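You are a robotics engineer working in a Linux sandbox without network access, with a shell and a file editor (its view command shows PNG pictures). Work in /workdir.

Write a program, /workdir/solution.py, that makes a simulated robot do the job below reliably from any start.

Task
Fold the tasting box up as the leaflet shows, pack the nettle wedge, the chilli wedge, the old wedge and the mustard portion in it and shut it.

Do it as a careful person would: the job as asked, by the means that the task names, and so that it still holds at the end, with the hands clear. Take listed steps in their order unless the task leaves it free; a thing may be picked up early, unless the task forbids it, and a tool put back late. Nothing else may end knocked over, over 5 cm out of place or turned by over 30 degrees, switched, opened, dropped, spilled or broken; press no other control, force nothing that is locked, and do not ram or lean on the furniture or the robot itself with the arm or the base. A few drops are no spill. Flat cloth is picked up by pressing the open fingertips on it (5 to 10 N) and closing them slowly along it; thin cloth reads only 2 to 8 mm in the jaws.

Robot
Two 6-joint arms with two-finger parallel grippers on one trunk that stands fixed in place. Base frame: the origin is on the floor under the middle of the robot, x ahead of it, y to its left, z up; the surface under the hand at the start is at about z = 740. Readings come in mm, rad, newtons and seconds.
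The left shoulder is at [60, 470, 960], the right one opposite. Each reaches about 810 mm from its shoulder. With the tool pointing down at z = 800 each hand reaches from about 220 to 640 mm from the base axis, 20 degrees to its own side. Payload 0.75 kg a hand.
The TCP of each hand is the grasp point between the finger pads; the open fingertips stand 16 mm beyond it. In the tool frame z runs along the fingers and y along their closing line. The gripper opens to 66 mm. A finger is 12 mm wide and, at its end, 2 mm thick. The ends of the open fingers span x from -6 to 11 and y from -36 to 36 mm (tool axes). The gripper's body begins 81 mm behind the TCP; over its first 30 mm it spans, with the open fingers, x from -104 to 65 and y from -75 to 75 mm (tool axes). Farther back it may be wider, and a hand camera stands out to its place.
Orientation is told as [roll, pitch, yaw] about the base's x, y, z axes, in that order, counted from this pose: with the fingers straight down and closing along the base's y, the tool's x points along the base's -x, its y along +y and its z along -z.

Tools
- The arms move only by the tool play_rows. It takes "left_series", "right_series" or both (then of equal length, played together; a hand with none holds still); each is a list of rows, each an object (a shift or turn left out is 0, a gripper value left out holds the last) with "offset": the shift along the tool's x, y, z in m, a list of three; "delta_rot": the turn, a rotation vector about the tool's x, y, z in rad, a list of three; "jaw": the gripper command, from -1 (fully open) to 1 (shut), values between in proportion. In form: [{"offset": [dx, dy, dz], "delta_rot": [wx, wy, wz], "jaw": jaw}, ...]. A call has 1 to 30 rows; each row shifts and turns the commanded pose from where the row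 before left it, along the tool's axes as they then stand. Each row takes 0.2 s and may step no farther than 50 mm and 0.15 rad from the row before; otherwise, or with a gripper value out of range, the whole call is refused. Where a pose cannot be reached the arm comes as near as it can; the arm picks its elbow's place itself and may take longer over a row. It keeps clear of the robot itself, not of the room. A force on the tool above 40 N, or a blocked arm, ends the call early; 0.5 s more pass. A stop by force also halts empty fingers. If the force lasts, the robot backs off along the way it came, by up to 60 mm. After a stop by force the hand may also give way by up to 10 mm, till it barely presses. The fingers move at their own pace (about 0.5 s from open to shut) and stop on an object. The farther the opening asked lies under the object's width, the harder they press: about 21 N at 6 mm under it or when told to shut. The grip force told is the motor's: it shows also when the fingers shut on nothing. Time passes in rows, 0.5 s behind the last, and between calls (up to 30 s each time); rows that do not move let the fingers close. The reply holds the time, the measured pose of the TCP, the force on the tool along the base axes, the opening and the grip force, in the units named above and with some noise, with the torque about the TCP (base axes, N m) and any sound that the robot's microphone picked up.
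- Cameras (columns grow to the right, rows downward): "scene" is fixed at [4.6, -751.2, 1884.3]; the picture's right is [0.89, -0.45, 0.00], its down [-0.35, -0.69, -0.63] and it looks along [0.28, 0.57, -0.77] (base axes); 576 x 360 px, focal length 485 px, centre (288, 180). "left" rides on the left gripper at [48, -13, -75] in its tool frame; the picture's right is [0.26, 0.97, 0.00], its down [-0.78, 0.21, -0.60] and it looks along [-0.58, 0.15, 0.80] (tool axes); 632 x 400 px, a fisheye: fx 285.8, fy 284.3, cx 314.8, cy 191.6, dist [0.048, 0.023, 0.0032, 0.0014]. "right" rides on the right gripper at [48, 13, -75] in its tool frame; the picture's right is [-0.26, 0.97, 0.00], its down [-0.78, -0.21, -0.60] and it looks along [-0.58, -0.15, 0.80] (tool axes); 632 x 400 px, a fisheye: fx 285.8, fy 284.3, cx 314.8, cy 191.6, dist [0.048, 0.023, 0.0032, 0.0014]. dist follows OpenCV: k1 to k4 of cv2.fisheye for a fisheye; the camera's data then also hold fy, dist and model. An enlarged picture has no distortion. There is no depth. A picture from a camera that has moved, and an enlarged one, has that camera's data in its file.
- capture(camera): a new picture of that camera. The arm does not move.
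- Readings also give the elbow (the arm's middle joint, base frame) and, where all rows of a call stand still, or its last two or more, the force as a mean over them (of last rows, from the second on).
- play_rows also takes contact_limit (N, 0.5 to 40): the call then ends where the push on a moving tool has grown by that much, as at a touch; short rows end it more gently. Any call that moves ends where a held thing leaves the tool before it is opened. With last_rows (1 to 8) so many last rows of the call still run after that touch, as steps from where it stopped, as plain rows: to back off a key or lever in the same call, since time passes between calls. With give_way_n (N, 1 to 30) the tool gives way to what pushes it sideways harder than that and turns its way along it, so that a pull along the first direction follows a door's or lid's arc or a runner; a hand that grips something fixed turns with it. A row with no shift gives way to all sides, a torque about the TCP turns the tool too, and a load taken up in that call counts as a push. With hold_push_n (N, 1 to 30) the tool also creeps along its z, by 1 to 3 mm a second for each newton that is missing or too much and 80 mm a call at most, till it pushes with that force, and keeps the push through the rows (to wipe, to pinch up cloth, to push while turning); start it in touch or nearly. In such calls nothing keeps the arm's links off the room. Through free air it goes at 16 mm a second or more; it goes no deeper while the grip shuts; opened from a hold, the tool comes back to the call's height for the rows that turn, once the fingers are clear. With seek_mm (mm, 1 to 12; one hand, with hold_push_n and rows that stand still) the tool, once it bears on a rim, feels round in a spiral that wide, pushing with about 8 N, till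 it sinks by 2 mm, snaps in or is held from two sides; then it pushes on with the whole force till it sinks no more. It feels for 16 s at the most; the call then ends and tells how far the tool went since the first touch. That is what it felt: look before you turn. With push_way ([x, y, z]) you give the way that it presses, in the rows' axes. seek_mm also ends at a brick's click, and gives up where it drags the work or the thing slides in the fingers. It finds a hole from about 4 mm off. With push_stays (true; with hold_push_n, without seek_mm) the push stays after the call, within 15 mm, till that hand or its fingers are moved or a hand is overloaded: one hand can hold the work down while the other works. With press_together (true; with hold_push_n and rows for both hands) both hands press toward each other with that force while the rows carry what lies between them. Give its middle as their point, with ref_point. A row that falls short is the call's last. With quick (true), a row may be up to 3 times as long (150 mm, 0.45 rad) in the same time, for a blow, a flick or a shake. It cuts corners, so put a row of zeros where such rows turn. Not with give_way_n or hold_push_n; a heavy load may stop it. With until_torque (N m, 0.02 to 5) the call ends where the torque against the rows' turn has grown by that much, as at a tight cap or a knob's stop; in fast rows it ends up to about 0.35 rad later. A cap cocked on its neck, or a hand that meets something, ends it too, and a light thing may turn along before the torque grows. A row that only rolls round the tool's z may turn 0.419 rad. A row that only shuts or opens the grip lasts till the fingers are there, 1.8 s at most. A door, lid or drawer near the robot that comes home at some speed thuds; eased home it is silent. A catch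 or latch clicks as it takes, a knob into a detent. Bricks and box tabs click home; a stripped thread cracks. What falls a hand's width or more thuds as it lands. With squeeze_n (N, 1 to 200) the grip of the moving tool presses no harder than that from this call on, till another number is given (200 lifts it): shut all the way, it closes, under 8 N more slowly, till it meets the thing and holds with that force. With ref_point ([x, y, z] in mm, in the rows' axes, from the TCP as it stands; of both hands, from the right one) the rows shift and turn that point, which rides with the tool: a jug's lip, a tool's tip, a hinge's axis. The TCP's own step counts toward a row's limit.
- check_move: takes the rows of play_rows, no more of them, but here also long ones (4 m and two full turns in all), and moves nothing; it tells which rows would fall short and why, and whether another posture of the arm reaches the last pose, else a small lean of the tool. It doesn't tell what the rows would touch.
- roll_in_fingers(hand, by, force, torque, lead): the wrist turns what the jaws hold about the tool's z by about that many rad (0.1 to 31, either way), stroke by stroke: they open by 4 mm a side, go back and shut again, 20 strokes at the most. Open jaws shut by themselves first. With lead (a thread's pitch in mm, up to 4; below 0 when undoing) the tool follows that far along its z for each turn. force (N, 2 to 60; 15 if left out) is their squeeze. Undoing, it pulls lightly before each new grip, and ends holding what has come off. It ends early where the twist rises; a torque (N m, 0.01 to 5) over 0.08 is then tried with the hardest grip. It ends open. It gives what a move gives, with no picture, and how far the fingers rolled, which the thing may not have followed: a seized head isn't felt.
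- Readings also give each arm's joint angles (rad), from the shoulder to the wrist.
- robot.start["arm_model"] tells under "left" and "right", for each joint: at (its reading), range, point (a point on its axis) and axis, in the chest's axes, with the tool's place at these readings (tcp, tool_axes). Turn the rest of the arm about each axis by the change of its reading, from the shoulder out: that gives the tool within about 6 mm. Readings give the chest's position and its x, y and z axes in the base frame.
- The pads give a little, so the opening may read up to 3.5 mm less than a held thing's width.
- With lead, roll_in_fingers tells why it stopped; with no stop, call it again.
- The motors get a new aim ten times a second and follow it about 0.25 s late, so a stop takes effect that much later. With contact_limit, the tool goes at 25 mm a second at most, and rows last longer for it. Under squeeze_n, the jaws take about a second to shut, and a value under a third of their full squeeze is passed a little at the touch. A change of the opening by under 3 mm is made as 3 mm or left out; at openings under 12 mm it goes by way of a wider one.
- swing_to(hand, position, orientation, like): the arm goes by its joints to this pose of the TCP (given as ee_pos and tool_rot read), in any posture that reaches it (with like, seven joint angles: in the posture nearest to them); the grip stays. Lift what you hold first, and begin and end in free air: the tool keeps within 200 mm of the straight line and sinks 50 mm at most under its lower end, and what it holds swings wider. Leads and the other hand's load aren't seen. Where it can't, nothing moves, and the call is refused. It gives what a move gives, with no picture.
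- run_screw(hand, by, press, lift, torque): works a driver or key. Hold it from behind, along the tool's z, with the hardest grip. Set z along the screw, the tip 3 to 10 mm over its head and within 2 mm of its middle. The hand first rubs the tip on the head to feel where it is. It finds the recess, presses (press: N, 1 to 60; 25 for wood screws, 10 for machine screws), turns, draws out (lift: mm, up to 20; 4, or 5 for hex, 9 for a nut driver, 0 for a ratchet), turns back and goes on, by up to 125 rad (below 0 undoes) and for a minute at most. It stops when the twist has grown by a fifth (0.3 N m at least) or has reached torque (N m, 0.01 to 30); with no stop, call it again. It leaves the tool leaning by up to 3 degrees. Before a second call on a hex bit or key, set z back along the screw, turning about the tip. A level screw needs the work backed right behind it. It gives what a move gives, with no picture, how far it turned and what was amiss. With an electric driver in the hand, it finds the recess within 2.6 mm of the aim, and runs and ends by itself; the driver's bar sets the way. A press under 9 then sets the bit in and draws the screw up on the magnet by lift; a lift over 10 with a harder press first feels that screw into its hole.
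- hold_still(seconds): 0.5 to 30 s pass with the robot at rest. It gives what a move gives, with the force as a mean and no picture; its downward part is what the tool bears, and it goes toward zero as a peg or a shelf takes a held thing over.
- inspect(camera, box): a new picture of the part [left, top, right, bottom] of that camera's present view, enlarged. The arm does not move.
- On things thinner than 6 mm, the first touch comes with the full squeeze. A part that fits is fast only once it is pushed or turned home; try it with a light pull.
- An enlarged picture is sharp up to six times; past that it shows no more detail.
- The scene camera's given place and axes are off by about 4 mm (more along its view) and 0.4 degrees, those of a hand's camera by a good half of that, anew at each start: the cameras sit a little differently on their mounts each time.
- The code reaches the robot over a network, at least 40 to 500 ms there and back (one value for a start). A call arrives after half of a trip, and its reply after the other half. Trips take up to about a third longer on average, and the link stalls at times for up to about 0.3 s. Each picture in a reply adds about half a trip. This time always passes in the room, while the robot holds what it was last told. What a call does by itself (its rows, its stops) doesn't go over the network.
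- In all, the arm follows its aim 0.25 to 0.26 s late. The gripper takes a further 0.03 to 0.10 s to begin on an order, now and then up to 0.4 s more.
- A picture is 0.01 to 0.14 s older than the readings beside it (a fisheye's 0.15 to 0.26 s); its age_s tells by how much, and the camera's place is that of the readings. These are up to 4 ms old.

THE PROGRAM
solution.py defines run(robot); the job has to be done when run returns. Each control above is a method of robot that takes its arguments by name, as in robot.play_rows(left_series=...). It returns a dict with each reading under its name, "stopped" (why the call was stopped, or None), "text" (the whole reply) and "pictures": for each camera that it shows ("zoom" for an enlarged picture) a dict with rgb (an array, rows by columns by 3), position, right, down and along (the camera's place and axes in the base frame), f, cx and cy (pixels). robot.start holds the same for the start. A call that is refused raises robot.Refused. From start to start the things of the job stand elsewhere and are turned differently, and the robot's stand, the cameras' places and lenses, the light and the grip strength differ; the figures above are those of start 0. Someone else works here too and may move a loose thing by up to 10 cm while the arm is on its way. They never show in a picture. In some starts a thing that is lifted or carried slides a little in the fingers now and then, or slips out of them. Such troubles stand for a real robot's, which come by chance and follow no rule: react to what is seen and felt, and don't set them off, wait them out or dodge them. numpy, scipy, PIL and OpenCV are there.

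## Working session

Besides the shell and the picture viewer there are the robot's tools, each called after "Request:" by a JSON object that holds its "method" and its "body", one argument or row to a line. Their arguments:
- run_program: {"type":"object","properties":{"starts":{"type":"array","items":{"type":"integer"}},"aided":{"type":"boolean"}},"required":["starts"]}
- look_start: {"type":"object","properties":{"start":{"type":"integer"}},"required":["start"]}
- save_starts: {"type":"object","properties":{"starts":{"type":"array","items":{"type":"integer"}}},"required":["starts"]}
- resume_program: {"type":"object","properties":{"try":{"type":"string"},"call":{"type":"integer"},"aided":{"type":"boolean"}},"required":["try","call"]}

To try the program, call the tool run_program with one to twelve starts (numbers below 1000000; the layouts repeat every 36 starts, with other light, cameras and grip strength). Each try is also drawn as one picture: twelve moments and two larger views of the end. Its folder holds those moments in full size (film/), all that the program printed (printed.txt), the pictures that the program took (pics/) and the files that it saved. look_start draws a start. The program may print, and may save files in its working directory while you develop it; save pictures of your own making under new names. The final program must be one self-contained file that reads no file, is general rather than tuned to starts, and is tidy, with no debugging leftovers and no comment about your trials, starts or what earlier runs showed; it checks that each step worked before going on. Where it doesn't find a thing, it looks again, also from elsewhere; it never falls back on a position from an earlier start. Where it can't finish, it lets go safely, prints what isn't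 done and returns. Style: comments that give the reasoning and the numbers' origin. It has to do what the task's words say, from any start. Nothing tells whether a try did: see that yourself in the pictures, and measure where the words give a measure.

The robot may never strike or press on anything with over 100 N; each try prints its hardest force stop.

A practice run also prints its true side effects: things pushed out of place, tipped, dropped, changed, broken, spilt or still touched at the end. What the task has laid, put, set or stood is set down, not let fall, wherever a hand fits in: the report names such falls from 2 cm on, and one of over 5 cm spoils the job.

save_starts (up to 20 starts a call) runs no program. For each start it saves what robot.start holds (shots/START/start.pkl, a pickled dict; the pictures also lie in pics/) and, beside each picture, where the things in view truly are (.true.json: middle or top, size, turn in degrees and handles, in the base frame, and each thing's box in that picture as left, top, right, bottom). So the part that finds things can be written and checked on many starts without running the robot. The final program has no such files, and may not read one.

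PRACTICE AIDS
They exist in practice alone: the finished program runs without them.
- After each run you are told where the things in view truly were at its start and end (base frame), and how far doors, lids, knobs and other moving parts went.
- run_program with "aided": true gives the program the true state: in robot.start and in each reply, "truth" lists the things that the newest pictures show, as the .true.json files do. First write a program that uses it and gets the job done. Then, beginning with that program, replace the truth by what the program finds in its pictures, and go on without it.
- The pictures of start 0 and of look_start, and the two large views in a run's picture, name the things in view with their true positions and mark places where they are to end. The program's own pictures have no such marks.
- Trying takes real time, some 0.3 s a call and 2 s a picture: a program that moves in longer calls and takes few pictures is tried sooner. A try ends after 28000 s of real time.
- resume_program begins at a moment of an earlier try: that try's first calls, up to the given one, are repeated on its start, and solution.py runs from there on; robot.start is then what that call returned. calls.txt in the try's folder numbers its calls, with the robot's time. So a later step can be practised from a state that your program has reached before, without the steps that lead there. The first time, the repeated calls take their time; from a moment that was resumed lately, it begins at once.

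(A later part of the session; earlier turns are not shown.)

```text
truly, at the start (base frame, mm): tasting box middle [422.0, 58.0, 741.0], turned 175.0 degrees; nettle wedge middle [663.0, 301.0, 752.0], turned 140.0 degrees; tasting box inside top [422.0, 57.0, 743.0], turned 175.0 degrees; chilli wedge middle [471.0, 359.0, 752.0], turned 60.0 degrees; old wedge middle [567.0, -344.0, 752.0], turned 134.0 degrees; mustard portion middle [404.0, -506.0, 752.0], turned 100.0 degrees; tasting box right side middle [304.0, 68.0, 741.0], turned to 0.0 degrees (shut 90.0, open 0.0); tasting box right front ear middle [314.0, 190.0, 741.0], turned to -0.0 degrees (shut 90.0, open 0.0); tasting box front wall middle [432.0, 181.0, 741.0], turned to -0.0 degrees (shut 90.0, open 0.0); tasting box wall top middle [434.0, 211.0, 741.0], turned to -0.0 degrees (shut 90.0, open 0.0); tasting box inner wall middle [436.0, 240.0, 741.0], turned to -0.0 degrees (shut 90.0, open 0.0); tasting box right back ear middle [295.0, -55.0, 741.0], turned to 0.0 degrees (shut 90.0, open 0.0); tasting box back wall middle [412.0, -65.0, 741.0], turned to -0.0 degrees (shut 90.0, open 0.0); tasting box right lid wing middle [295.0, -177.0, 741.0], turned to 0.0 degrees (shut 90.0, open 0.0); tasting box left side middle [540.0, 49.0, 741.0], turned to 0.0 degrees (shut 90.0, open 0.0); tasting box lid middle [403.0, -182.0, 741.0], turned to 0.0 degrees (shut 90.0, open 0.0)
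truly, at the end (base frame, mm): tasting box middle [396.0, 12.0, 741.0], turned -179.0 degrees; tasting box inside top [396.0, 10.0, 743.0], turned -179.0 degrees; old wedge middle [434.0, -22.0, 755.0], turned -45.0 degrees; tasting box wall top middle [394.0, 105.0, 795.0], turned to 85.6 degrees (shut 90.0, open 0.0); tasting box front wall middle [394.0, 109.0, 768.0], turned to 89.5 degrees (shut 90.0, open 0.0); tasting box inner wall middle [394.0, 102.0, 769.0], turned to 93.6 degrees (shut 90.0, open 0.0); tasting box lid flap middle [394.0, 97.0, 771.0], turned to 87.6 degrees (shut 90.0, open 0.0); tasting box right back ear middle [336.0, -82.0, 768.0], turned to 92.1 degrees (shut 90.0, open 0.0); tasting box back wall middle [398.0, -86.0, 768.0], turned to 88.1 degrees (shut 90.0, open 0.0); tasting box lid middle [396.0, 5.0, 794.0], turned to 92.2 degrees (shut 90.0, open 0.0); tasting box right side middle [304.0, 10.0, 768.0], turned to 89.6 degrees (shut 90.0, open 0.0); tasting box right lid wing middle [310.0, 7.0, 773.0], turned to 91.9 degrees (shut 90.0, open 0.0)
truly, parts that move: tasting box right side turns from 90 (shut) to 0 (open) degrees: 0 at the start, 0 to 152.1 on the way, 89.6 at the end; tasting box right front ear turns from 90 (shut) to 0 (open) degrees: -0 at the start, -48.9 to 154.6 on the way, 89.6 at the end; tasting box front wall turns from 90 (shut) to 0 (open) degrees: -0 at the start, -0 to 90.5 on the way, 89.5 at the end; tasting box wall top turns from 90 (shut) to 0 (open) degrees: -0 at the start, -0.1 to 97.9 on the way, 85.6 at the end; tasting box inner wall turns from 90 (shut) to 0 (open) degrees: -0 at the start, -0 to 109.7 on the way, 93.6 at the end; tasting box right back ear turns from 90 (shut)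 to 0 (open) degrees: 0 at the start, -48.8 to 158.2 on the way, 92.1 at the end; tasting box back wall turns from 90 (shut) to 0 (open) degrees: -0 at the start, -0.4 to 90.6 on the way, 88.1 at the end; tasting box right lid wing turns from 90 (shut) to 0 (open) degrees: 0 at the start, 0 to 156.1 on the way, 91.9 at the end
The box is folded, packed and shut.

start 117: the program ran to its end; ended at 1959 s after 931 calls; force stops 0; side effects: none; picture: runs/115_start117/film.png
truly, at the start (base frame, mm): tasting box middle [411.0, 51.0, 741.0], turned -157.0 degrees; nettle wedge middle [592.0, 401.0, 752.0], turned -31.0 degrees; tasting box inside top [412.0, 49.0, 743.0], turned -157.0 degrees; chilli wedge middle [604.0, 296.0, 752.0], turned -35.0 degrees; old wedge middle [444.0, -470.0, 752.0], turned -2.0 degrees; mustard portion middle [340.0, -370.0, 752.0], turned -17.0 degrees; tasting box right lid wing middle [410.0, -217.0, 741.0], turned to 0.0 degrees (shut 90.0, open 0.0); tasting box lid middle [507.0, -171.0, 741.0], turned to 0.0 degrees (shut 90.0, open 0.0); tasting box right back ear middle [352.0, -109.0, 741.0], turned to 0.0 degrees (shut 90.0, open 0.0); tasting box lid flap middle [552.0, -275.0, 741.0], turned to 0.0 degrees (shut 90.0, open 0.0); tasting box back wall middle [460.0, -63.0, 741.0], turned to -0.0 degrees (shut 90.0, open 0.0); tasting box left lid wing middle [608.0, -131.0, 741.0], turned to 0.0 degrees (shut 90.0, open 0.0); tasting box right front ear middle [254.0, 116.0, 741.0], turned to -0.0 degrees (shut 90.0, open 0.0); tasting box right side middle [303.0, 4.0, 741.0], turned to 0.0 degrees (shut 90.0, open 0.0); tasting box front wall middle [362.0, 164.0, 741.0], turned to -0.0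 degrees (shut 90.0, open 0.0); tasting box left back ear middle [568.0, -15.0, 741.0], turned to 0.0 degrees (shut 90.0, open 0.0)
truly, at the end (base frame, mm): tasting box middle [392.0, 11.0, 741.0], turned -179.0 degrees; tasting box inside top [392.0, 9.0, 743.0], turned -179.0 degrees; mustard portion middle [351.0, -29.0, 755.0], turned -17.0 degrees; tasting box wall top middle [389.0, 104.0, 795.0], turned to 86.5 degrees (shut 90.0, open 0.0); tasting box front wall middle [389.0, 108.0, 768.0], turned to 89.5 degrees (shut 90.0, open 0.0); tasting box inner wall middle [389.0, 101.0, 769.0], turned to 92.7 degrees (shut 90.0, open 0.0); tasting box lid flap middle [389.0, 96.0, 775.0], turned to 88.3 degrees (shut 90.0, open 0.0); tasting box right back ear middle [331.0, -83.0, 768.0], turned to 91.1 degrees (shut 90.0, open 0.0); tasting box back wall middle [394.0, -87.0, 768.0], turned to 87.8 degrees (shut 90.0, open 0.0); tasting box left back ear middle [456.0, -80.0, 768.0], turned to 91.5 degrees (shut 90.0, open 0.0); tasting box lid middle [392.0, 4.0, 796.0], turned to 91.4 degrees (shut 90.0, open 0.0); tasting box right lid wing middle [306.0, 6.0, 775.0], turned to 92.6 degrees (shut 90.0, open 0.0); tasting box right side middle [300.0, 9.0, 768.0], turned to 89.5 degrees (shut 90.0, open 0.0)
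truly, parts that move: tasting box right lid wing turns from 90 (shut) to 0 (open) degrees: 0 at the start, 0 to 155.1 on the way, 92.6 at the end; tasting box lid turns from 90 (shut) to 0 (open) degrees: 0 at the start, -1.3 to 91.9 on the way, 91.4 at the end; tasting box right back ear turns from 90 (shut) to 0 (open) degrees: 0 at the start, -46.7 to 155.4 on the way, 91.1 at the end; tasting box lid flap turns from 90 (shut) to 0 (open) degrees: 0 at the start, 0 to 123.7 on the way, 88.3 at the end; tasting box back wall turns from 90 (shut) to 0 (open) degrees: -0 at the start, -0.7 to 90.5 on the way, 87.8 at the end; tasting box left lid wing turns from 90 (shut) to 0 (open) degrees: 0 at the start, 0 to 157.3 on the way, 91.5 at the end; tasting box right front ear turns from 90 (shut) to 0 (open) degrees: -0 at the start, -46.8 to 150.1 on the way, 89.6 at the end; tasting box right side turns from 90 (shut) to 0 (open) degrees: 0 at the start, 0 to 151.4 on the way, 89.5 at the end
The box is folded, packed and shut.

start 118: the program ran to its end; ended at 1826 s after 921 calls; force stops 0; side effects: none; picture: runs/115_start118/film.png
truly, at the start (base frame, mm): tasting box middle [435.0, 76.0, 741.0], turned -171.0 degrees; nettle wedge middle [483.0, 387.0, 752.0], turned -156.0 degrees; tasting box inside top [435.0, 75.0, 743.0], turned -171.0 degrees; chilli wedge middle [387.0, 391.0, 752.0], turned 85.0 degrees; old wedge middle [611.0, -428.0, 752.0], turned -108.0 degrees; mustard portion middle [367.0, -367.0, 752.0], turned 53.0 degrees; tasting box front wall middle [415.0, 198.0, 741.0], turned to -0.0 degrees (shut 90.0, open 0.0); tasting box wall top middle [411.0, 228.0, 741.0], turned to -0.0 degrees (shut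 90.0, open 0.0); tasting box inner wall middle [406.0, 257.0, 741.0], turned to -0.0 degrees (shut 90.0, open 0.0); tasting box right front ear middle [299.0, 179.0, 741.0], turned to -0.0 degrees (shut 90.0, open 0.0); tasting box right side middle [318.0, 58.0, 741.0], turned to 0.0 degrees (shut 90.0, open 0.0); tasting box left front ear middle [532.0, 216.0, 741.0], turned to -0.0 degrees (shut 90.0, open 0.0); tasting box right back ear middle [337.0, -63.0, 741.0], turned to 0.0 degrees (shut 90.0, open 0.0); tasting box left side middle [551.0, 95.0, 741.0], turned to 0.0 degrees (shut 90.0, open 0.0); tasting box right lid wing middle [366.0, -182.0, 741.0], turned to 0.0 degrees (shut 90.0, open 0.0); tasting box back wall middle [454.0, -46.0, 741.0], turned to -0.0 degrees (shut 90.0, open 0.0)
truly, at the end (base frame, mm): tasting box middle [399.0, 4.0, 741.0], turned -179.0 degrees; tasting box inside top [399.0, 2.0, 743.0], turned -179.0 degrees; tasting box wall top middle [398.0, 97.0, 795.0], turned to 86.1 degrees (shut 90.0, open 0.0); tasting box right front ear middle [335.0, 96.0, 768.0], turned to 89.6 degrees (shut 90.0, open 0.0); tasting box front wall middle [398.0, 101.0, 768.0], turned to 89.5 degrees (shut 90.0, open 0.0); tasting box inner wall middle [398.0, 94.0, 769.0], turned to 93.1 degrees (shut 90.0, open 0.0); tasting box lid flap middle [398.0, 89.0, 768.0], turned to 86.7 degrees (shut 90.0, open 0.0); tasting box right back ear middle [338.0, -90.0, 768.0], turned to 90.9 degrees (shut 90.0, open 0.0); tasting box back wall middle [401.0, -94.0, 768.0], turned to 88.1 degrees (shut 90.0, open 0.0); tasting box left back ear middle [463.0, -87.0, 768.0], turned to 93.2 degrees (shut 90.0, open 0.0); tasting box lid middle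 [399.0, -3.0, 792.0], turned to 93.2 degrees (shut 90.0, open 0.0); tasting box right side middle [308.0, 2.0, 768.0], turned to 89.9 degrees (shut 90.0, open 0.0); tasting box right lid wing middle [313.0, -1.0, 771.0], turned to 92.6 degrees (shut 90.0, open 0.0)
truly, parts that move: tasting box front wall turns from 90 (shut) to 0 (open) degrees: -0 at the start, -0 to 90.5 on the way, 89.5 at the end; tasting box wall top turns from 90 (shut) to 0 (open) degrees: -0 at the start, -0.2 to 98.1 on the way, 86.1 at the end; tasting box inner wall turns from 90 (shut) to 0 (open) degrees: -0 at the start, -0.1 to 109.9 on the way, 93.1 at the end; tasting box right front ear turns from 90 (shut) to 0 (open) degrees: -0 at the start, -47.5 to 154.1 on the way, 89.6 at the end; tasting box right side turns from 90 (shut) to 0 (open) degrees: 0 at the start, 0 to 151.7 on the way, 89.9 at the end; tasting box left front ear turns from 90 (shut) to 0 (open) degrees: -0 at the start, -42.1 to 157.3 on the way, 89.6 at the end; tasting box right back ear turns from 90 (shut) to 0 (open) degrees: 0 at the start, -47.5 to 155 on the way, 90.9 at the end; tasting box left side turns from 90 (shut) to 0 (open) degrees: 0 at the start, 0 to 150.3 on the way, 89.8 at the end
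The box is folded, packed and shut.

start 119: the program ran to its end; ended at 2146 s after 1010 calls; force stops 0; side effects: none; picture: runs/115_start119/film.png
truly, at the start (base frame, mm): tasting box middle [437.0, 174.0, 741.0], turned -179.0 degrees; nettle wedge middle [508.0, 486.0, 752.0], turned 119.0 degrees; tasting box inside top [437.0, 172.0, 743.0], turned -179.0 degrees; chilli wedge middle [360.0, 481.0, 752.0], turned 129.0 degrees; old wedge middle [640.0, -240.0, 752.0], turned -45.0 degrees; mustard portion middle [326.0, -333.0, 752.0], turned -83.0 degrees; tasting box right lid wing middle [332.0, -72.0, 741.0], turned to 0.0 degrees (shut 90.0, open 0.0); tasting box right front ear middle [317.0, 295.0, 741.0], turned to -0.0 degrees (shut 90.0, open 0.0); tasting box right back ear middle [320.0, 50.0, 741.0], turned to 0.0 degrees (shut 90.0, open 0.0); tasting box lid middle [440.0, -68.0, 741.0], turned to 0.0 degrees (shut 90.0, open 0.0); tasting box front wall middle [435.0, 297.0, 741.0], turned to -0.0 degrees (shut 90.0, open 0.0); tasting box wall top middle [435.0, 327.0, 741.0], turned to -0.0 degrees (shut 90.0, open 0.0); tasting box back wall middle [438.0, 50.0, 741.0], turned to -0.0 degrees (shut 90.0, open 0.0); tasting box inner wall middle [435.0, 356.0, 741.0], turned to -0.0 degrees (shut 90.0, open 0.0); tasting box right side middle [319.0, 172.0, 741.0], turned to 0.0 degrees (shut 90.0, open 0.0); tasting box lid flap middle [441.0, -181.0, 741.0], turned to 0.0 degrees (shut 90.0, open 0.0)
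truly, at the end (base frame, mm): tasting box middle [390.0, 19.0, 741.0], turned -179.0 degrees; tasting box inside top [390.0, 17.0, 743.0], turned -179.0 degrees; old wedge middle [427.0, -16.0, 755.0], turned -45.0 degrees; tasting box wall top middle [389.0, 112.0, 795.0], turned to 85.5 degrees (shut 90.0, open 0.0); tasting box right front ear middle [327.0, 111.0, 768.0], turned to 89.6 degrees (shut 90.0, open 0.0); tasting box front wall middle [389.0, 116.0, 768.0], turned to 89.5 degrees (shut 90.0, open 0.0); tasting box inner wall middle [389.0, 108.0, 769.0], turned to 93.7 degrees (shut 90.0, open 0.0); tasting box lid flap middle [389.0, 104.0, 775.0], turned to 88.4 degrees (shut 90.0, open 0.0); tasting box right back ear middle [329.0, -74.0, 768.0], turned to 93.1 degrees (shut 90.0, open 0.0); tasting box back wall middle [392.0, -79.0, 768.0], turned to 88.0 degrees (shut 90.0, open 0.0); tasting box left back ear middle [454.0, -72.0, 768.0], turned to 93.4 degrees (shut 90.0, open 0.0); ring weight middle [565.0, -682.0, 750.0], turned -90.0 degrees; tasting box lid middle [390.0, 12.0, 796.0], turned to 91.3 degrees (shut 90.0, open 0.0); tasting box right lid wing middle [304.0, 15.0, 775.0], turned to 91.5 degrees (shut 90.0, open 0.0); tasting box right side middle [299.0, 18.0, 768.0], turned to 89.6 degrees (shut 90.0, open 0.0)
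truly, parts that move: tasting box right lid wing turns from 90 (shut) to 0 (open) degrees: 0 at the start, 0 to 156.8 on the way, 91.5 at the end; tasting box right front ear turns from 90 (shut) to 0 (open) degrees: -0 at the start, -39.8 to 151.1 on the way, 89.6 at the end; tasting box right back ear turns from 90 (shut) to 0 (open) degrees: 0 at the start, -39.8 to 158.2 on the way, 93.1 at the end; tasting box lid turns from 90 (shut) to 0 (open) degrees: 0 at the start, -0.2 to 91.5 on the way, 91.3 at the end; tasting box front wall turns from 90 (shut) to 0 (open) degrees: -0 at the start, -0 to 90.5 on the way, 89.5 at the end; tasting box wall top turns from 90 (shut) to 0 (open) degrees: -0 at the start, -0 to 98 on the way, 85.5 at the end; tasting box back wall turns from 90 (shut) to 0 (open) degrees: -0 at the start, -0.8 to 90.6 on the way, 88 at the end; tasting box inner wall turns from 90 (shut) to 0 (open) degrees: -0 at the start, -1.6 to 109.5 on the way, 93.7 at the end
The box is folded, packed and shut.

start 120: the program ran to its end; ended at 2155 s after 995 calls; force stops 0; side effects: none; picture: runs/115_start120/film.png
truly, at the start (base frame, mm): tasting box middle [476.0, 30.0, 741.0], turned -176.0 degrees; nettle wedge middle [631.0, 374.0, 752.0], turned 144.0 degrees; tasting box inside top [476.0, 28.0, 743.0], turned -176.0 degrees; chilli wedge middle [477.0, 384.0, 752.0], turned 13.0 degrees; old wedge middle [637.0, -421.0, 752.0], turned 125.0 degrees; mustard portion middle [459.0, -405.0, 752.0], turned -174.0 degrees; tasting box right lid wing middle [386.0, -222.0, 741.0], turned to 0.0 degrees (shut 90.0, open 0.0); tasting box right back ear middle [367.0, -101.0, 741.0], turned to 0.0 degrees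 (shut 90.0, open 0.0); tasting box lid middle [494.0, -211.0, 741.0], turned to 0.0 degrees (shut 90.0, open 0.0); tasting box back wall middle [485.0, -93.0, 741.0], turned to -0.0 degrees (shut 90.0, open 0.0); tasting box lid flap middle [502.0, -324.0, 741.0], turned to 0.0 degrees (shut 90.0, open 0.0); tasting box right front ear middle [349.0, 143.0, 741.0], turned to -0.0 degrees (shut 90.0, open 0.0); tasting box right side middle [358.0, 21.0, 741.0], turned to 0.0 degrees (shut 90.0, open 0.0); tasting box left lid wing middle [601.0, -206.0, 741.0], turned to 0.0 degrees (shut 90.0, open 0.0); tasting box front wall middle [466.0, 153.0, 741.0], turned to -0.0 degrees (shut 90.0, open 0.0); tasting box wall top middle [464.0, 183.0, 741.0], turned to -0.0 degrees (shut 90.0, open 0.0)
truly, at the end (base frame, mm): tasting box middle [395.0, 15.0, 741.0], turned -180.0 degrees; tasting box inside top [395.0, 13.0, 743.0], turned -180.0 degrees; old wedge middle [432.0, -19.0, 755.0], turned -45.0 degrees; mustard portion middle [352.0, -30.0, 755.0], turned -174.0 degrees; tasting box wall top middle [395.0, 108.0, 795.0], turned to 86.0 degrees (shut 90.0, open 0.0); tasting box front wall middle [395.0, 112.0, 768.0], turned to 89.5 degrees (shut 90.0, open 0.0); tasting box inner wall middle [395.0, 105.0, 769.0], turned to 93.2 degrees (shut 90.0, open 0.0); tasting box lid flap middle [395.0, 100.0, 770.0], turned to 86.9 degrees (shut 90.0, open 0.0); tasting box back wall middle [396.0, -83.0, 768.0], turned to 87.9 degrees (shut 90.0, open 0.0); tasting box right back ear middle [333.0, -78.0, 768.0], turned to 91.4 degrees (shut 90.0, open 0.0); tasting box left back ear middle [458.0, -77.0, 768.0], turned to 91.5 degrees (shut 90.0, open 0.0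); tasting box lid middle [395.0, 8.0, 793.0], turned to 92.9 degrees (shut 90.0, open 0.0); tasting box right side middle [304.0, 14.0, 768.0], turned to 89.6 degrees (shut 90.0, open 0.0); tasting box right lid wing middle [309.0, 11.0, 772.0], turned to 91.5 degrees (shut 90.0, open 0.0)
truly, parts that move: tasting box right lid wing turns from 90 (shut) to 0 (open) degrees: 0 at the start, 0 to 155.3 on the way, 91.5 at the end; tasting box right back ear turns from 90 (shut) to 0 (open) degrees: 0 at the start, -50.2 to 157.5 on the way, 91.4 at the end; tasting box lid turns from 90 (shut) to 0 (open) degrees: 0 at the start, -0.1 to 92.9 on the way, 92.9 at the end; tasting box back wall turns from 90 (shut) to 0 (open) degrees: -0 at the start, -0.6 to 90.6 on the way, 87.9 at the end; tasting box lid flap turns from 90 (shut) to 0 (open) degrees: 0 at the start, 0 to 122.6 on the way, 86.9 at the end; tasting box right front ear turns from 90 (shut) to 0 (open) degrees: -0 at the start, -50.2 to 153.7 on the way, 89.6 at the end; tasting box right side turns from 90 (shut) to 0 (open) degrees: 0 at the start, 0 to 152.6 on the way, 89.6 at the end; tasting box left lid wing turns from 90 (shut) to 0 (open) degrees: 0 at the start, 0 to 157.6 on the way, 92.2 at the end
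The box is folded, packed and shut.

start 121: the program ran to its end; ended at 1961 s after 937 calls; force stops 0; side effects: none; picture: runs/115_start121/film.png
truly, at the start (base frame, mm): tasting box middle [413.0, 60.0, 741.0], turned -178.0 degrees; nettle wedge middle [641.0, 305.0, 752.0], turned 8.0 degrees; tasting box inside top [413.0, 58.0, 743.0], turned -178.0 degrees; chilli wedge middle [595.0, 454.0, 752.0], turned -127.0 degrees; old wedge middle [450.0, -440.0, 752.0], turned 29.0 degrees; mustard portion middle [578.0, -347.0, 752.0], turned -155.0 degrees; tasting box right back ear middle [300.0, -68.0, 741.0], turned to 0.0 degrees (shut 90.0, open 0.0); tasting box right front ear middle [290.0, 177.0, 741.0], turned to -0.0 degrees (shut 90.0, open 0.0); tasting box back wall middle [418.0, -64.0, 741.0], turned to -0.0 degrees (shut 90.0, open 0.0); tasting box right lid wing middle [315.0, -189.0, 741.0], turned to 0.0 degrees (shut 90.0, open 0.0); tasting box right side middle [295.0, 55.0, 741.0], turned to 0.0 degrees (shut 90.0, open 0.0); tasting box front wall middle [408.0, 183.0, 741.0], turned to -0.0 degrees (shut 90.0, open 0.0); tasting box lid middle [422.0, -181.0, 741.0], turned to 0.0 degrees (shut 90.0, open 0.0); tasting box wall top middle [407.0, 213.0, 741.0], turned to -0.0 degrees (shut 90.0, open 0.0); tasting box inner wall middle [405.0, 242.0, 741.0], turned to -0.0 degrees (shut 90.0, open 0.0); tasting box left back ear middle [536.0, -58.0, 741.0], turned to 0.0 degrees (shut 90.0, open 0.0)
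truly, at the end (base frame, mm): tasting box middle [392.0, 10.0, 741.0], turned -179.0 degrees; tasting box inside top [393.0, 9.0, 743.0], turned -179.0 degrees; mustard portion middle [349.0, -36.0, 755.0], turned -154.0 degrees; tasting box wall top middle [390.0, 104.0, 795.0], turned to 86.8 degrees (shut 90.0, open 0.0); tasting box front wall middle [390.0, 107.0, 768.0], turned to 89.5 degrees (shut 90.0, open 0.0); tasting box inner wall middle [390.0, 100.0, 769.0], turned to 92.4 degrees (shut 90.0, open 0.0); tasting box lid flap middle [390.0, 96.0, 772.0], turned to 87.8 degrees (shut 90.0, open 0.0); tasting box right back ear middle [332.0, -84.0, 768.0], turned to 90.9 degrees (shut 90.0, open 0.0); tasting box back wall middle [395.0, -87.0, 768.0], turned to 88.0 degrees (shut 90.0, open 0.0); tasting box left back ear middle [457.0, -80.0, 768.0], turned to 93.4 degrees (shut 90.0, open 0.0); tasting box lid middle [393.0, 4.0, 794.0], turned to 92.0 degrees (shut 90.0, open 0.0); tasting box right lid wing middle [306.0, 5.0, 773.0], turned to 91.9 degrees (shut 90.0, open 0.0); tasting box right side middle [301.0, 8.0, 768.0], turned to 89.5 degrees (shut 90.0, open 0.0)
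truly, parts that move: tasting box right back ear turns from 90 (shut) to 0 (open) degrees: 0 at the start, -48 to 155.4 on the way, 90.9 at the end; tasting box right front ear turns from 90 (shut) to 0 (open) degrees: -0 at the start, -48 to 153.3 on the way, 89.6 at the end; tasting box back wall turns from 90 (shut) to 0 (open) degrees: -0 at the start, -0.7 to 90.6 on the way, 88 at the end; tasting box right lid wing turns from 90 (shut) to 0 (open) degrees: 0 at the start, 0 to 154.8 on the way, 91.9 at the end; tasting box right side turns from 90 (shut) to 0 (open) degrees: 0 at the start, 0 to 151.7 on the way, 89.5 at the end; tasting box front wall turns from 90 (shut) to 0 (open) degrees: -0 at the start, -0 to 90.5 on the way, 89.5 at the end; tasting box lid turns from 90 (shut) to 0 (open) degrees: 0 at the start, -1 to 92 on the way, 92 at the end; tasting box wall top turns from 90 (shut) to 0 (open) degrees: -0 at the start, -0.7 to 97.9 on the way, 86.8 at the end
The box is folded, packed and shut.
```

View /workdir/runs/115_start112/film.png

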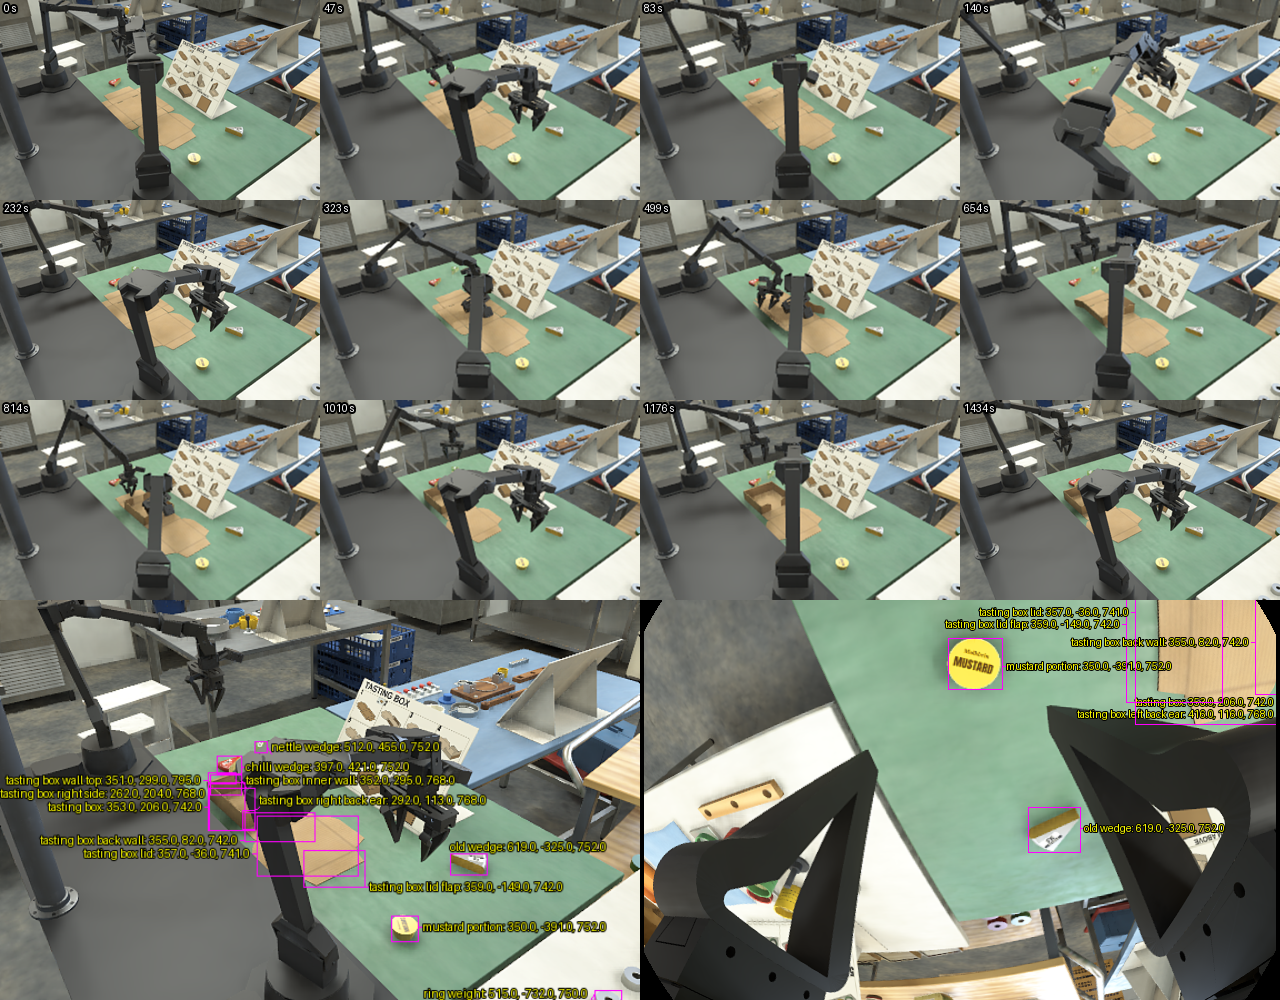

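```bash
cd /workdir; sed -n '440,640p' runs/115_start112/calls.txt | awk '{printf "%s:%s ", $1, substr($4,1,4)} END{print ""}'; ls runs/115_start112/pics | grep png | awk -F_ '$1+0>440' | tr '\n' ' '; cat dev/src/45_items.py
```

```text
440:play 441:play 442:hold 443:capt 444:play 445:hold 446:capt 447:capt 448:play 449:hold 450:capt 451:capt 452:play 453:hold 454:capt 455:capt 456:play 457:hold 458:capt 459:capt 460:play 461:capt 462:play 463:hold 464:capt 465:play 466:play 467:play 468:play 469:play 470:hold 471:capt 472:play 473:play 474:hold 475:capt 476:capt 477:play 478:play 479:hold 480:capt 481:play 482:play 483:play 484:play 485:hold 486:capt 487:play 488:play 489:hold 490:capt 491:capt 492:play 493:play 494:hold 495:capt 496:play 497:play 498:play 499:play 500:hold 501:capt 502:play 503:play 504:hold 505:capt 506:capt 507:play 508:play 509:hold 510:capt 511:play 512:play 513:play 514:hold 515:capt 516:play 517:play 518:hold 519:capt 520:capt 521:play 522:play 523:hold 524:capt 525:play 526:play 527:play 528:hold 529:capt 530:play 531:play 532:hold 533:capt 534:capt 535:play 536:play 537:hold 538:capt 539:play 540:play 541:play 542:hold 543:capt 544:play 545:play 546:hold 547:capt 548:capt 549:play 550:play 551:hold 552:capt 553:play 554:play 555:play 556:play 557:play 558:play 559:hold 560:capt 561:play 562:play 563:hold 564:capt 565:capt 566:play 567:play 568:hold 569:capt 570:play 571:play 572:play 573:play 574:play 575:play 576:hold 577:capt 578:play 579:play 580:hold 581:capt 582:capt 583:play 584:play 585:hold 586:capt 587:play 588:play 589:play 590:hold 591:capt 592:play 593:play 594:hold 595:capt 596:capt 597:play 598:play 599:hold 600:capt 601:play 602:play 603:play 604:play 605:play 606:hold 607:capt 608:play 609:play 610:hold 611:capt 612:capt 613:play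 614:play 615:hold 616:capt 617:play 618:play 619:play 620:play 621:play 622:play 623:hold 624:capt 625:play 626:play 627:play 628:play 629:play 630:play 
448_left.png 449_right.png 453_left.png 456_left.png 460_right.png 463_right.png 472_left.png 473_right.png 476_left.png 477_right.png 481_left.png 487_left.png 491_left.png 492_right.png 496_left.png 499_left.png 500_right.png 503_left.png 504_right.png 507_left.png 508_right.png 511_left.png 512_right.png 514_scene.png 517_left.png 524_left.png 528_left.png 530_right.png 534_left.png 540_left.png 544_left.png 545_right.png 549_left.png 555_left.png 560_left.png 561_right.png 565_left.png 570_left.png 574_left.png 575_right.png 579_left.png 584_left.png 588_left.png 589_right.png 594_left.png 599_left.png 603_left.png 604_right.png 608_left.png 616_left.png 620_left.png 621_right.png 626_left.png 634_left.png 638_left.png 639_right.png 643_left.png 648_left.png 652_left.png 653_right.png 658_left.png 665_left.png 669_left.png 670_right.png 674_left.png 682_left.png 

# ---------------------------------------------------------------------------------------------
# Finding the portions in pictures
# ---------------------------------------------------------------------------------------------
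# A wedge is a sector 83 mm long and 53 mm wide, the mustard a tub of 53 mm; all are 24 mm high.
# A portion's frame has its origin under its centre of mass, and x toward a wedge's rind.

PORTIONS = ("nettle wedge", "chilli wedge", "old wedge", "mustard portion")
HIGH = 24.0
APEX = 54.0              # from a wedge's point to its centre of mass


def ring(angles, radius, height, x=0):
    return np.stack([x + radius * np.cos(angles), radius * np.sin(angles), np.full(len(angles), height)], 1)


WEDGE = np.vstack([np.vstack([(-APEX, 0, z), ring(rad(np.linspace(-18.6, 18.6, 5)), radius, z, -APEX)])
                   for radius, z in ((81, HIGH), (83, HIGH - 4), (83, 0))])
TUB = np.vstack([ring(rad(np.arange(0, 360, 15)), radius, z) for radius, z in ((26.5, HIGH), (22, 0))])


def silhouette(solid, yaw, eye, spacing):
    """The outline of a solid as it is seen from the eye, on the plane of its top: evenly spaced
    points, and which of 24 ways their normals point."""
    X = solid @ about_z(yaw).T
    X = eye + (X - eye) * ((eye[2] - HIGH) / (eye[2] - X[:, 2:]))
    hull = cv2.convexHull(X[:, :2].astype(np.float32))[:, 0].astype(float)
    edges = np.roll(hull, -1, 0) - hull
    ends = np.r_[0, np.cumsum(np.linalg.norm(edges, axis=1))]
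    s = np.arange(spacing / 2, ends[-1], spacing)
    i = np.searchsorted(ends, s) - 1
    ways = np.round(np.arctan2(-edges[i, 0], edges[i, 1]) / rad(15)).astype(int) % 24
    return hull[i] + unit(edges[i]) * (s - ends[i])[:, None], ways


class Plan:
    """A view laid onto the plane of the portions' tops, within `span` mm of a place, with maps
    of how sharp an edge faces each of 24 ways and has bare table or card beyond it."""

    MARGIN = 110         # the longest way from a wedge's middle to its outline in a slanting view

    def __init__(self, view, centre, span, cell, ground):
        self.view, self.cell, self.pad = view, cell, int(self.MARGIN / cell)
        self.top = ground + HIGH
        self.x, self.y = (c + cell * np.arange(-int(s / cell) - self.pad, int(s / cell) + self.pad + 1)
                          for c, s in zip(centre, np.broadcast_to(span, 2)))
        X = np.stack(np.broadcast_arrays(self.x[:, None], self.y, self.top), -1)
        px = view.project(X)
        shows = view.unhidden(X.reshape(-1, 3)).reshape(X.shape[:2]) | (view.mount is None)
        # Shadows and glare change the light softly, and the hue hardly at all.
        layers = [view.sample(image, px) for image in (view.hue[..., 0], view.hue[..., 1], 0.4 * view.light)]
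        bare = shows & ((view.sample(view.green, px) > 0.5) | (view.sample(view.card, px) > 0.65) & (ground > TABLE))
        blur = max(1.0, np.linalg.norm(view.T[:3, 3] - X[len(X) // 2, X.shape[1] // 2]) / view.lens["f"] / cell * 0.6)
        slopes = np.nan_to_num(np.gradient(cv2.GaussianBlur(np.stack(layers, -1), (0, 0), blur), axis=(0, 1)))
        self.edges = []
        for way in rad(np.arange(0, 360, 15)):
            n = vec(np.cos(way), np.sin(way))
            across, along = (np.linalg.norm(np.tensordot(d, slopes, 1), axis=-1) for d in (n, n[::-1] * (1, -1)))
            beyond = np.roll(bare, -np.round(n * (2 * blur + 3 / cell)).astype(int), (0, 1))
            sharp = np.maximum(across - along, 0) * blur
            self.edges.append((sharp / (sharp + 0.025) * beyond).astype(np.float32))

    def best(self, solid, yaws, rows, columns):
        """The best score and place of a solid with its middle in the given ranges of cells."""
        eye = self.view.T[:3, 3] - (self.x[sum(rows) // 2], self.y[sum(columns) // 2], self.top - HIGH)
        best = (0.0, None)
        for yaw in yaws:
            points, ways = silhouette(solid, yaw, eye, 2.5 * self.cell)
            cells = np.clip(np.round(points / self.cell).astype(int), -self.pad, self.pad)
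            score = sum(self.edges[way][rows[0] + i:rows[1] + i, columns[0] + j:columns[1] + j]
                        for (i, j), way in zip(cells, ways)) / len(ways)
            i, j = np.unravel_index(score.argmax(), score.shape)
            if score[i, j] > best[0]:
                best = (score[i, j], vec(self.x[rows[0] + i], self.y[columns[0] + j], yaw))
        return best

    def tiles(self, size):
        """The area in parts so small that a solid looks alike all over each."""
        cuts = [np.linspace(self.pad, len(a) - self.pad, int((len(a) - 2 * self.pad) * self.cell / size) + 2).astype(int)
                for a in (self.x, self.y)]
        return [(rows, columns) for rows in zip(cuts[0], cuts[0][1:]) for columns in zip(cuts[1], cuts[1][1:])]


def kind_of(view, solid, place, ground):
    """Which portion a matched outline is, by the colour of its top beside the label; or None."""
    spots = (ring(rad(np.arange(0, 360, 15)), 21, HIGH) if solid is TUB else
             np.array([(x, y * (x + APEX), HIGH) for x in np.arange(-36, -17, 3.0) for y in (-0.15, 0, 0.15)]))
    px = view.project(apply(flat(*place), spots) + UP * (ground - TABLE))
    red, blue, light = (np.median(np.nan_to_num(view.sample(image, px)))
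                        for image in (view.hue[..., 0], view.hue[..., 1], view.light - view.table_light))
    if solid is TUB:
        return "mustard portion" if red > -0.12 and red - blue > 0.3 else None
    if red > 0.25:
        return "chilli wedge"
    if red < -0.15:
        return "nettle wedge" if blue < -0.27 else None       # the table is a bluer green
    return "old wedge" if red - blue < 0.25 and light > -0.3 else None


def portions_in(view, centre, span, ground=TABLE):
    """The portions within `span` mm of a place, as (score, name, place), the surest first.

    A portion in full view scores 0.55 to 0.9; edges that only happen to fit score up to 0.4.
    """
    plan, found = Plan(view, centre, span, 2.5, ground), []
    rough = [(*plan.best(solid, yaws, *tile), solid) for tile in plan.tiles(50)
             for solid, yaws in ((WEDGE, rad(np.arange(0, 360, 8))), (TUB, [0]))]
    for score, place, solid in sorted(rough, key=lambda match: -match[0]):
        if score < 0.36 or any(np.linalg.norm(place[:2] - other[:2]) < 35 for _, _, other in found):
            continue
        plan = Plan(view, place[:2], 6, 1.0, ground)
        turns = rad(np.arange(-9, 10, 1.5)) if solid is WEDGE else np.zeros(1)
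        fine, place = plan.best(solid, place[2] + turns, *plan.tiles(50)[0])
        if fine > 0.3:
            found.append(((score + fine) / 2, kind_of(view, solid, place, ground), place))
    return [match for match in found if match[1]]


def footprint(name, place):
    return apply(flat(*place), WEDGE if "wedge" in name else TUB)


def width_of(name):
    """What the jaws read on a portion (mm)."""
    return 34 if "wedge" in name else 50
```

```bash
cd /workdir; python3 - <<'EOF'
from PIL import Image
d='runs/115_start112/pics/'
names=['534_left','540_left','549_left','555_left','565_left','570_left']
W=Image.new('RGB',(632*2,400*3))
for i,n in enumerate(names):
    W.paste(Image.open(d+n+'.png').convert('RGB'),((i%2)*632,(i//2)*400))
W.save('/tmp/a.png')
EOF
cat runs/115_start112/pics/555_left.json; cat dev/load.py; cat dev/src/30_vision.py
```

```text
{"position": [490.9, 416.0, 893.8], "right": [-0.8272, 0.5619, 0.0085], "down": [0.4531, 0.658, 0.6015], "along": [0.3323, 0.5013, -0.7989], "f": 285.8, "cx": 314.8, "cy": 191.6, "fy": 284.3, "dist": [0.048, 0.023, 0.0032, 0.0014], "model": "fisheye", "age_s": 0.199}import glob, pickle, sys
for f in sorted(glob.glob('/workdir/dev/src/*.py')): exec(open(f).read())
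class _R:
    start = {}; Refused = Exception
def load_ck(path):
    return restore(_R, path)


# ---------------------------------------------------------------------------------------------
# Pictures
# ---------------------------------------------------------------------------------------------

# Colours are told by log(red / green) and log(blue / green), which shade hardly changes. Each
# picture is balanced so that the table has its usual colour, the mean over many lights.
TABLE_HUE, CARD_HUE = vec(-0.27, -0.20), vec(0.13, -0.28)


def camera_pose(picture):
    R = np.stack([picture["right"], picture["down"], picture["along"]], 1)
    return pose(picture["position"], Rotation.from_matrix(R).as_matrix())


class View:
    """A picture, the true pose T of its camera, and the colour measures taken from it.

    `mount` is the camera's pose on its tool, if it rides on one. `usual` is the camera's colour
    cast and the table's brightness in a picture that showed plenty of table.
    """

    def __init__(self, picture, T, mount=None, usual=None):
        self.lens = {k: picture[k] for k in ("f", "fy", "cx", "cy", "dist") if k in picture}
        self.T, self.mount = T, mount
        self.rgb = cv2.GaussianBlur(picture["rgb"].astype(np.float32), (0, 0), 0.7)
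        logs = np.log(self.rgb + 4)
        self.light = logs.mean(2)
        self.hue = logs[..., ::2] - logs[..., 1:2]
        # Where the table has to be, it is the greenest thing of any size.
        hues = np.stack([self.on_table(self.hue[..., k], (300, 600), 560)[2].ravel() for k in (0, 1)], 1)
        lights = self.on_table(self.light, (300, 600), 560)[2].ravel()
        hues, lights = hues[lights > np.log(60)], lights[lights > np.log(60)]
        self.cast, self.table_light = usual or (np.zeros(2), np.log(120))
        if len(hues) > 50:
            table = hues[:, 0] < np.percentile(hues[:, 0], 5) + 0.1
            cast = np.median(hues[table], 0) - TABLE_HUE
            # If card fills the view, the cast comes out 0.4 too red.
            if usual is None or cast[0] < self.cast[0] + 0.17:
                self.cast, self.table_light = cast, np.median(lights[table])
        self.hue = self.hue - self.cast
        # Red against blue, scaled to 0 on the table and 1 on card; the grey robot reads 0.15.
        self.card = (self.hue - TABLE_HUE) @ (1, -1) / ((CARD_HUE - TABLE_HUE) @ (1, -1))
        # Green against red: 1 on the table, 0 on card and 0.3 on grey.
        self.green = (CARD_HUE[0] - self.hue[..., 0]) / (CARD_HUE[0] - TABLE_HUE[0])

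    def project(self, X, T=None):
        T = self.T if T is None else T
        Y = (X - T[:3, 3]) @ T[:3, :3]
        lens = self.lens
        if lens.get("dist") is not None:
            r = np.hypot(Y[..., 0], Y[..., 1]) + 1e-9
            t = np.arctan2(r, Y[..., 2])
            s = t * np.polyval(np.r_[lens["dist"][::-1], 1], t * t) / r
        else:
            s = 1 / np.maximum(Y[..., 2], 1.0)
        return np.stack([lens["f"] * Y[..., 0] * s + lens["cx"],
                         lens.get("fy", lens["f"]) * Y[..., 1] * s + lens["cy"]], -1)

    def sample(self, image, px):
        """The image's values at pixels; nan outside it."""
        return map_coordinates(image, [px[..., 1] - 0.5, px[..., 0] - 0.5], order=1, cval=np.nan)

    def unhidden(self, X):
        """Which points are sure not to be hidden by the robot: those above or between the open
        fingers, whose lower edges run from x = -8 at the tips back at a slope of 0.36."""
        if self.mount is None:
            return np.zeros(len(X), bool)
        eye, rays = self.mount[:3, 3], (X - self.T[:3, 3]) @ self.T[:3, :3] @ self.mount[:3, :3].T
        edge = vec(1, 0, -0.36)
        reach = (vec(-8, 0, 16) - eye) @ edge / np.minimum(rays @ edge, -1e-6)
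        return (rays[:, 0] > -0.36 * rays[:, 2]) | (np.abs(eye[1] + reach * rays[:, 1]) < 29)

    def on_table(self, image, depth=(100, 900), width=760, cell=4.0):
        """An image laid onto the table's plane: the cells' x and y, and the values."""
        x, y = np.meshgrid(np.arange(*depth, cell), np.arange(-width, width, cell), indexing="ij")
        return x, y, self.sample(image, self.project(np.stack([x, y, np.full_like(x, TABLE)], -1)))
```

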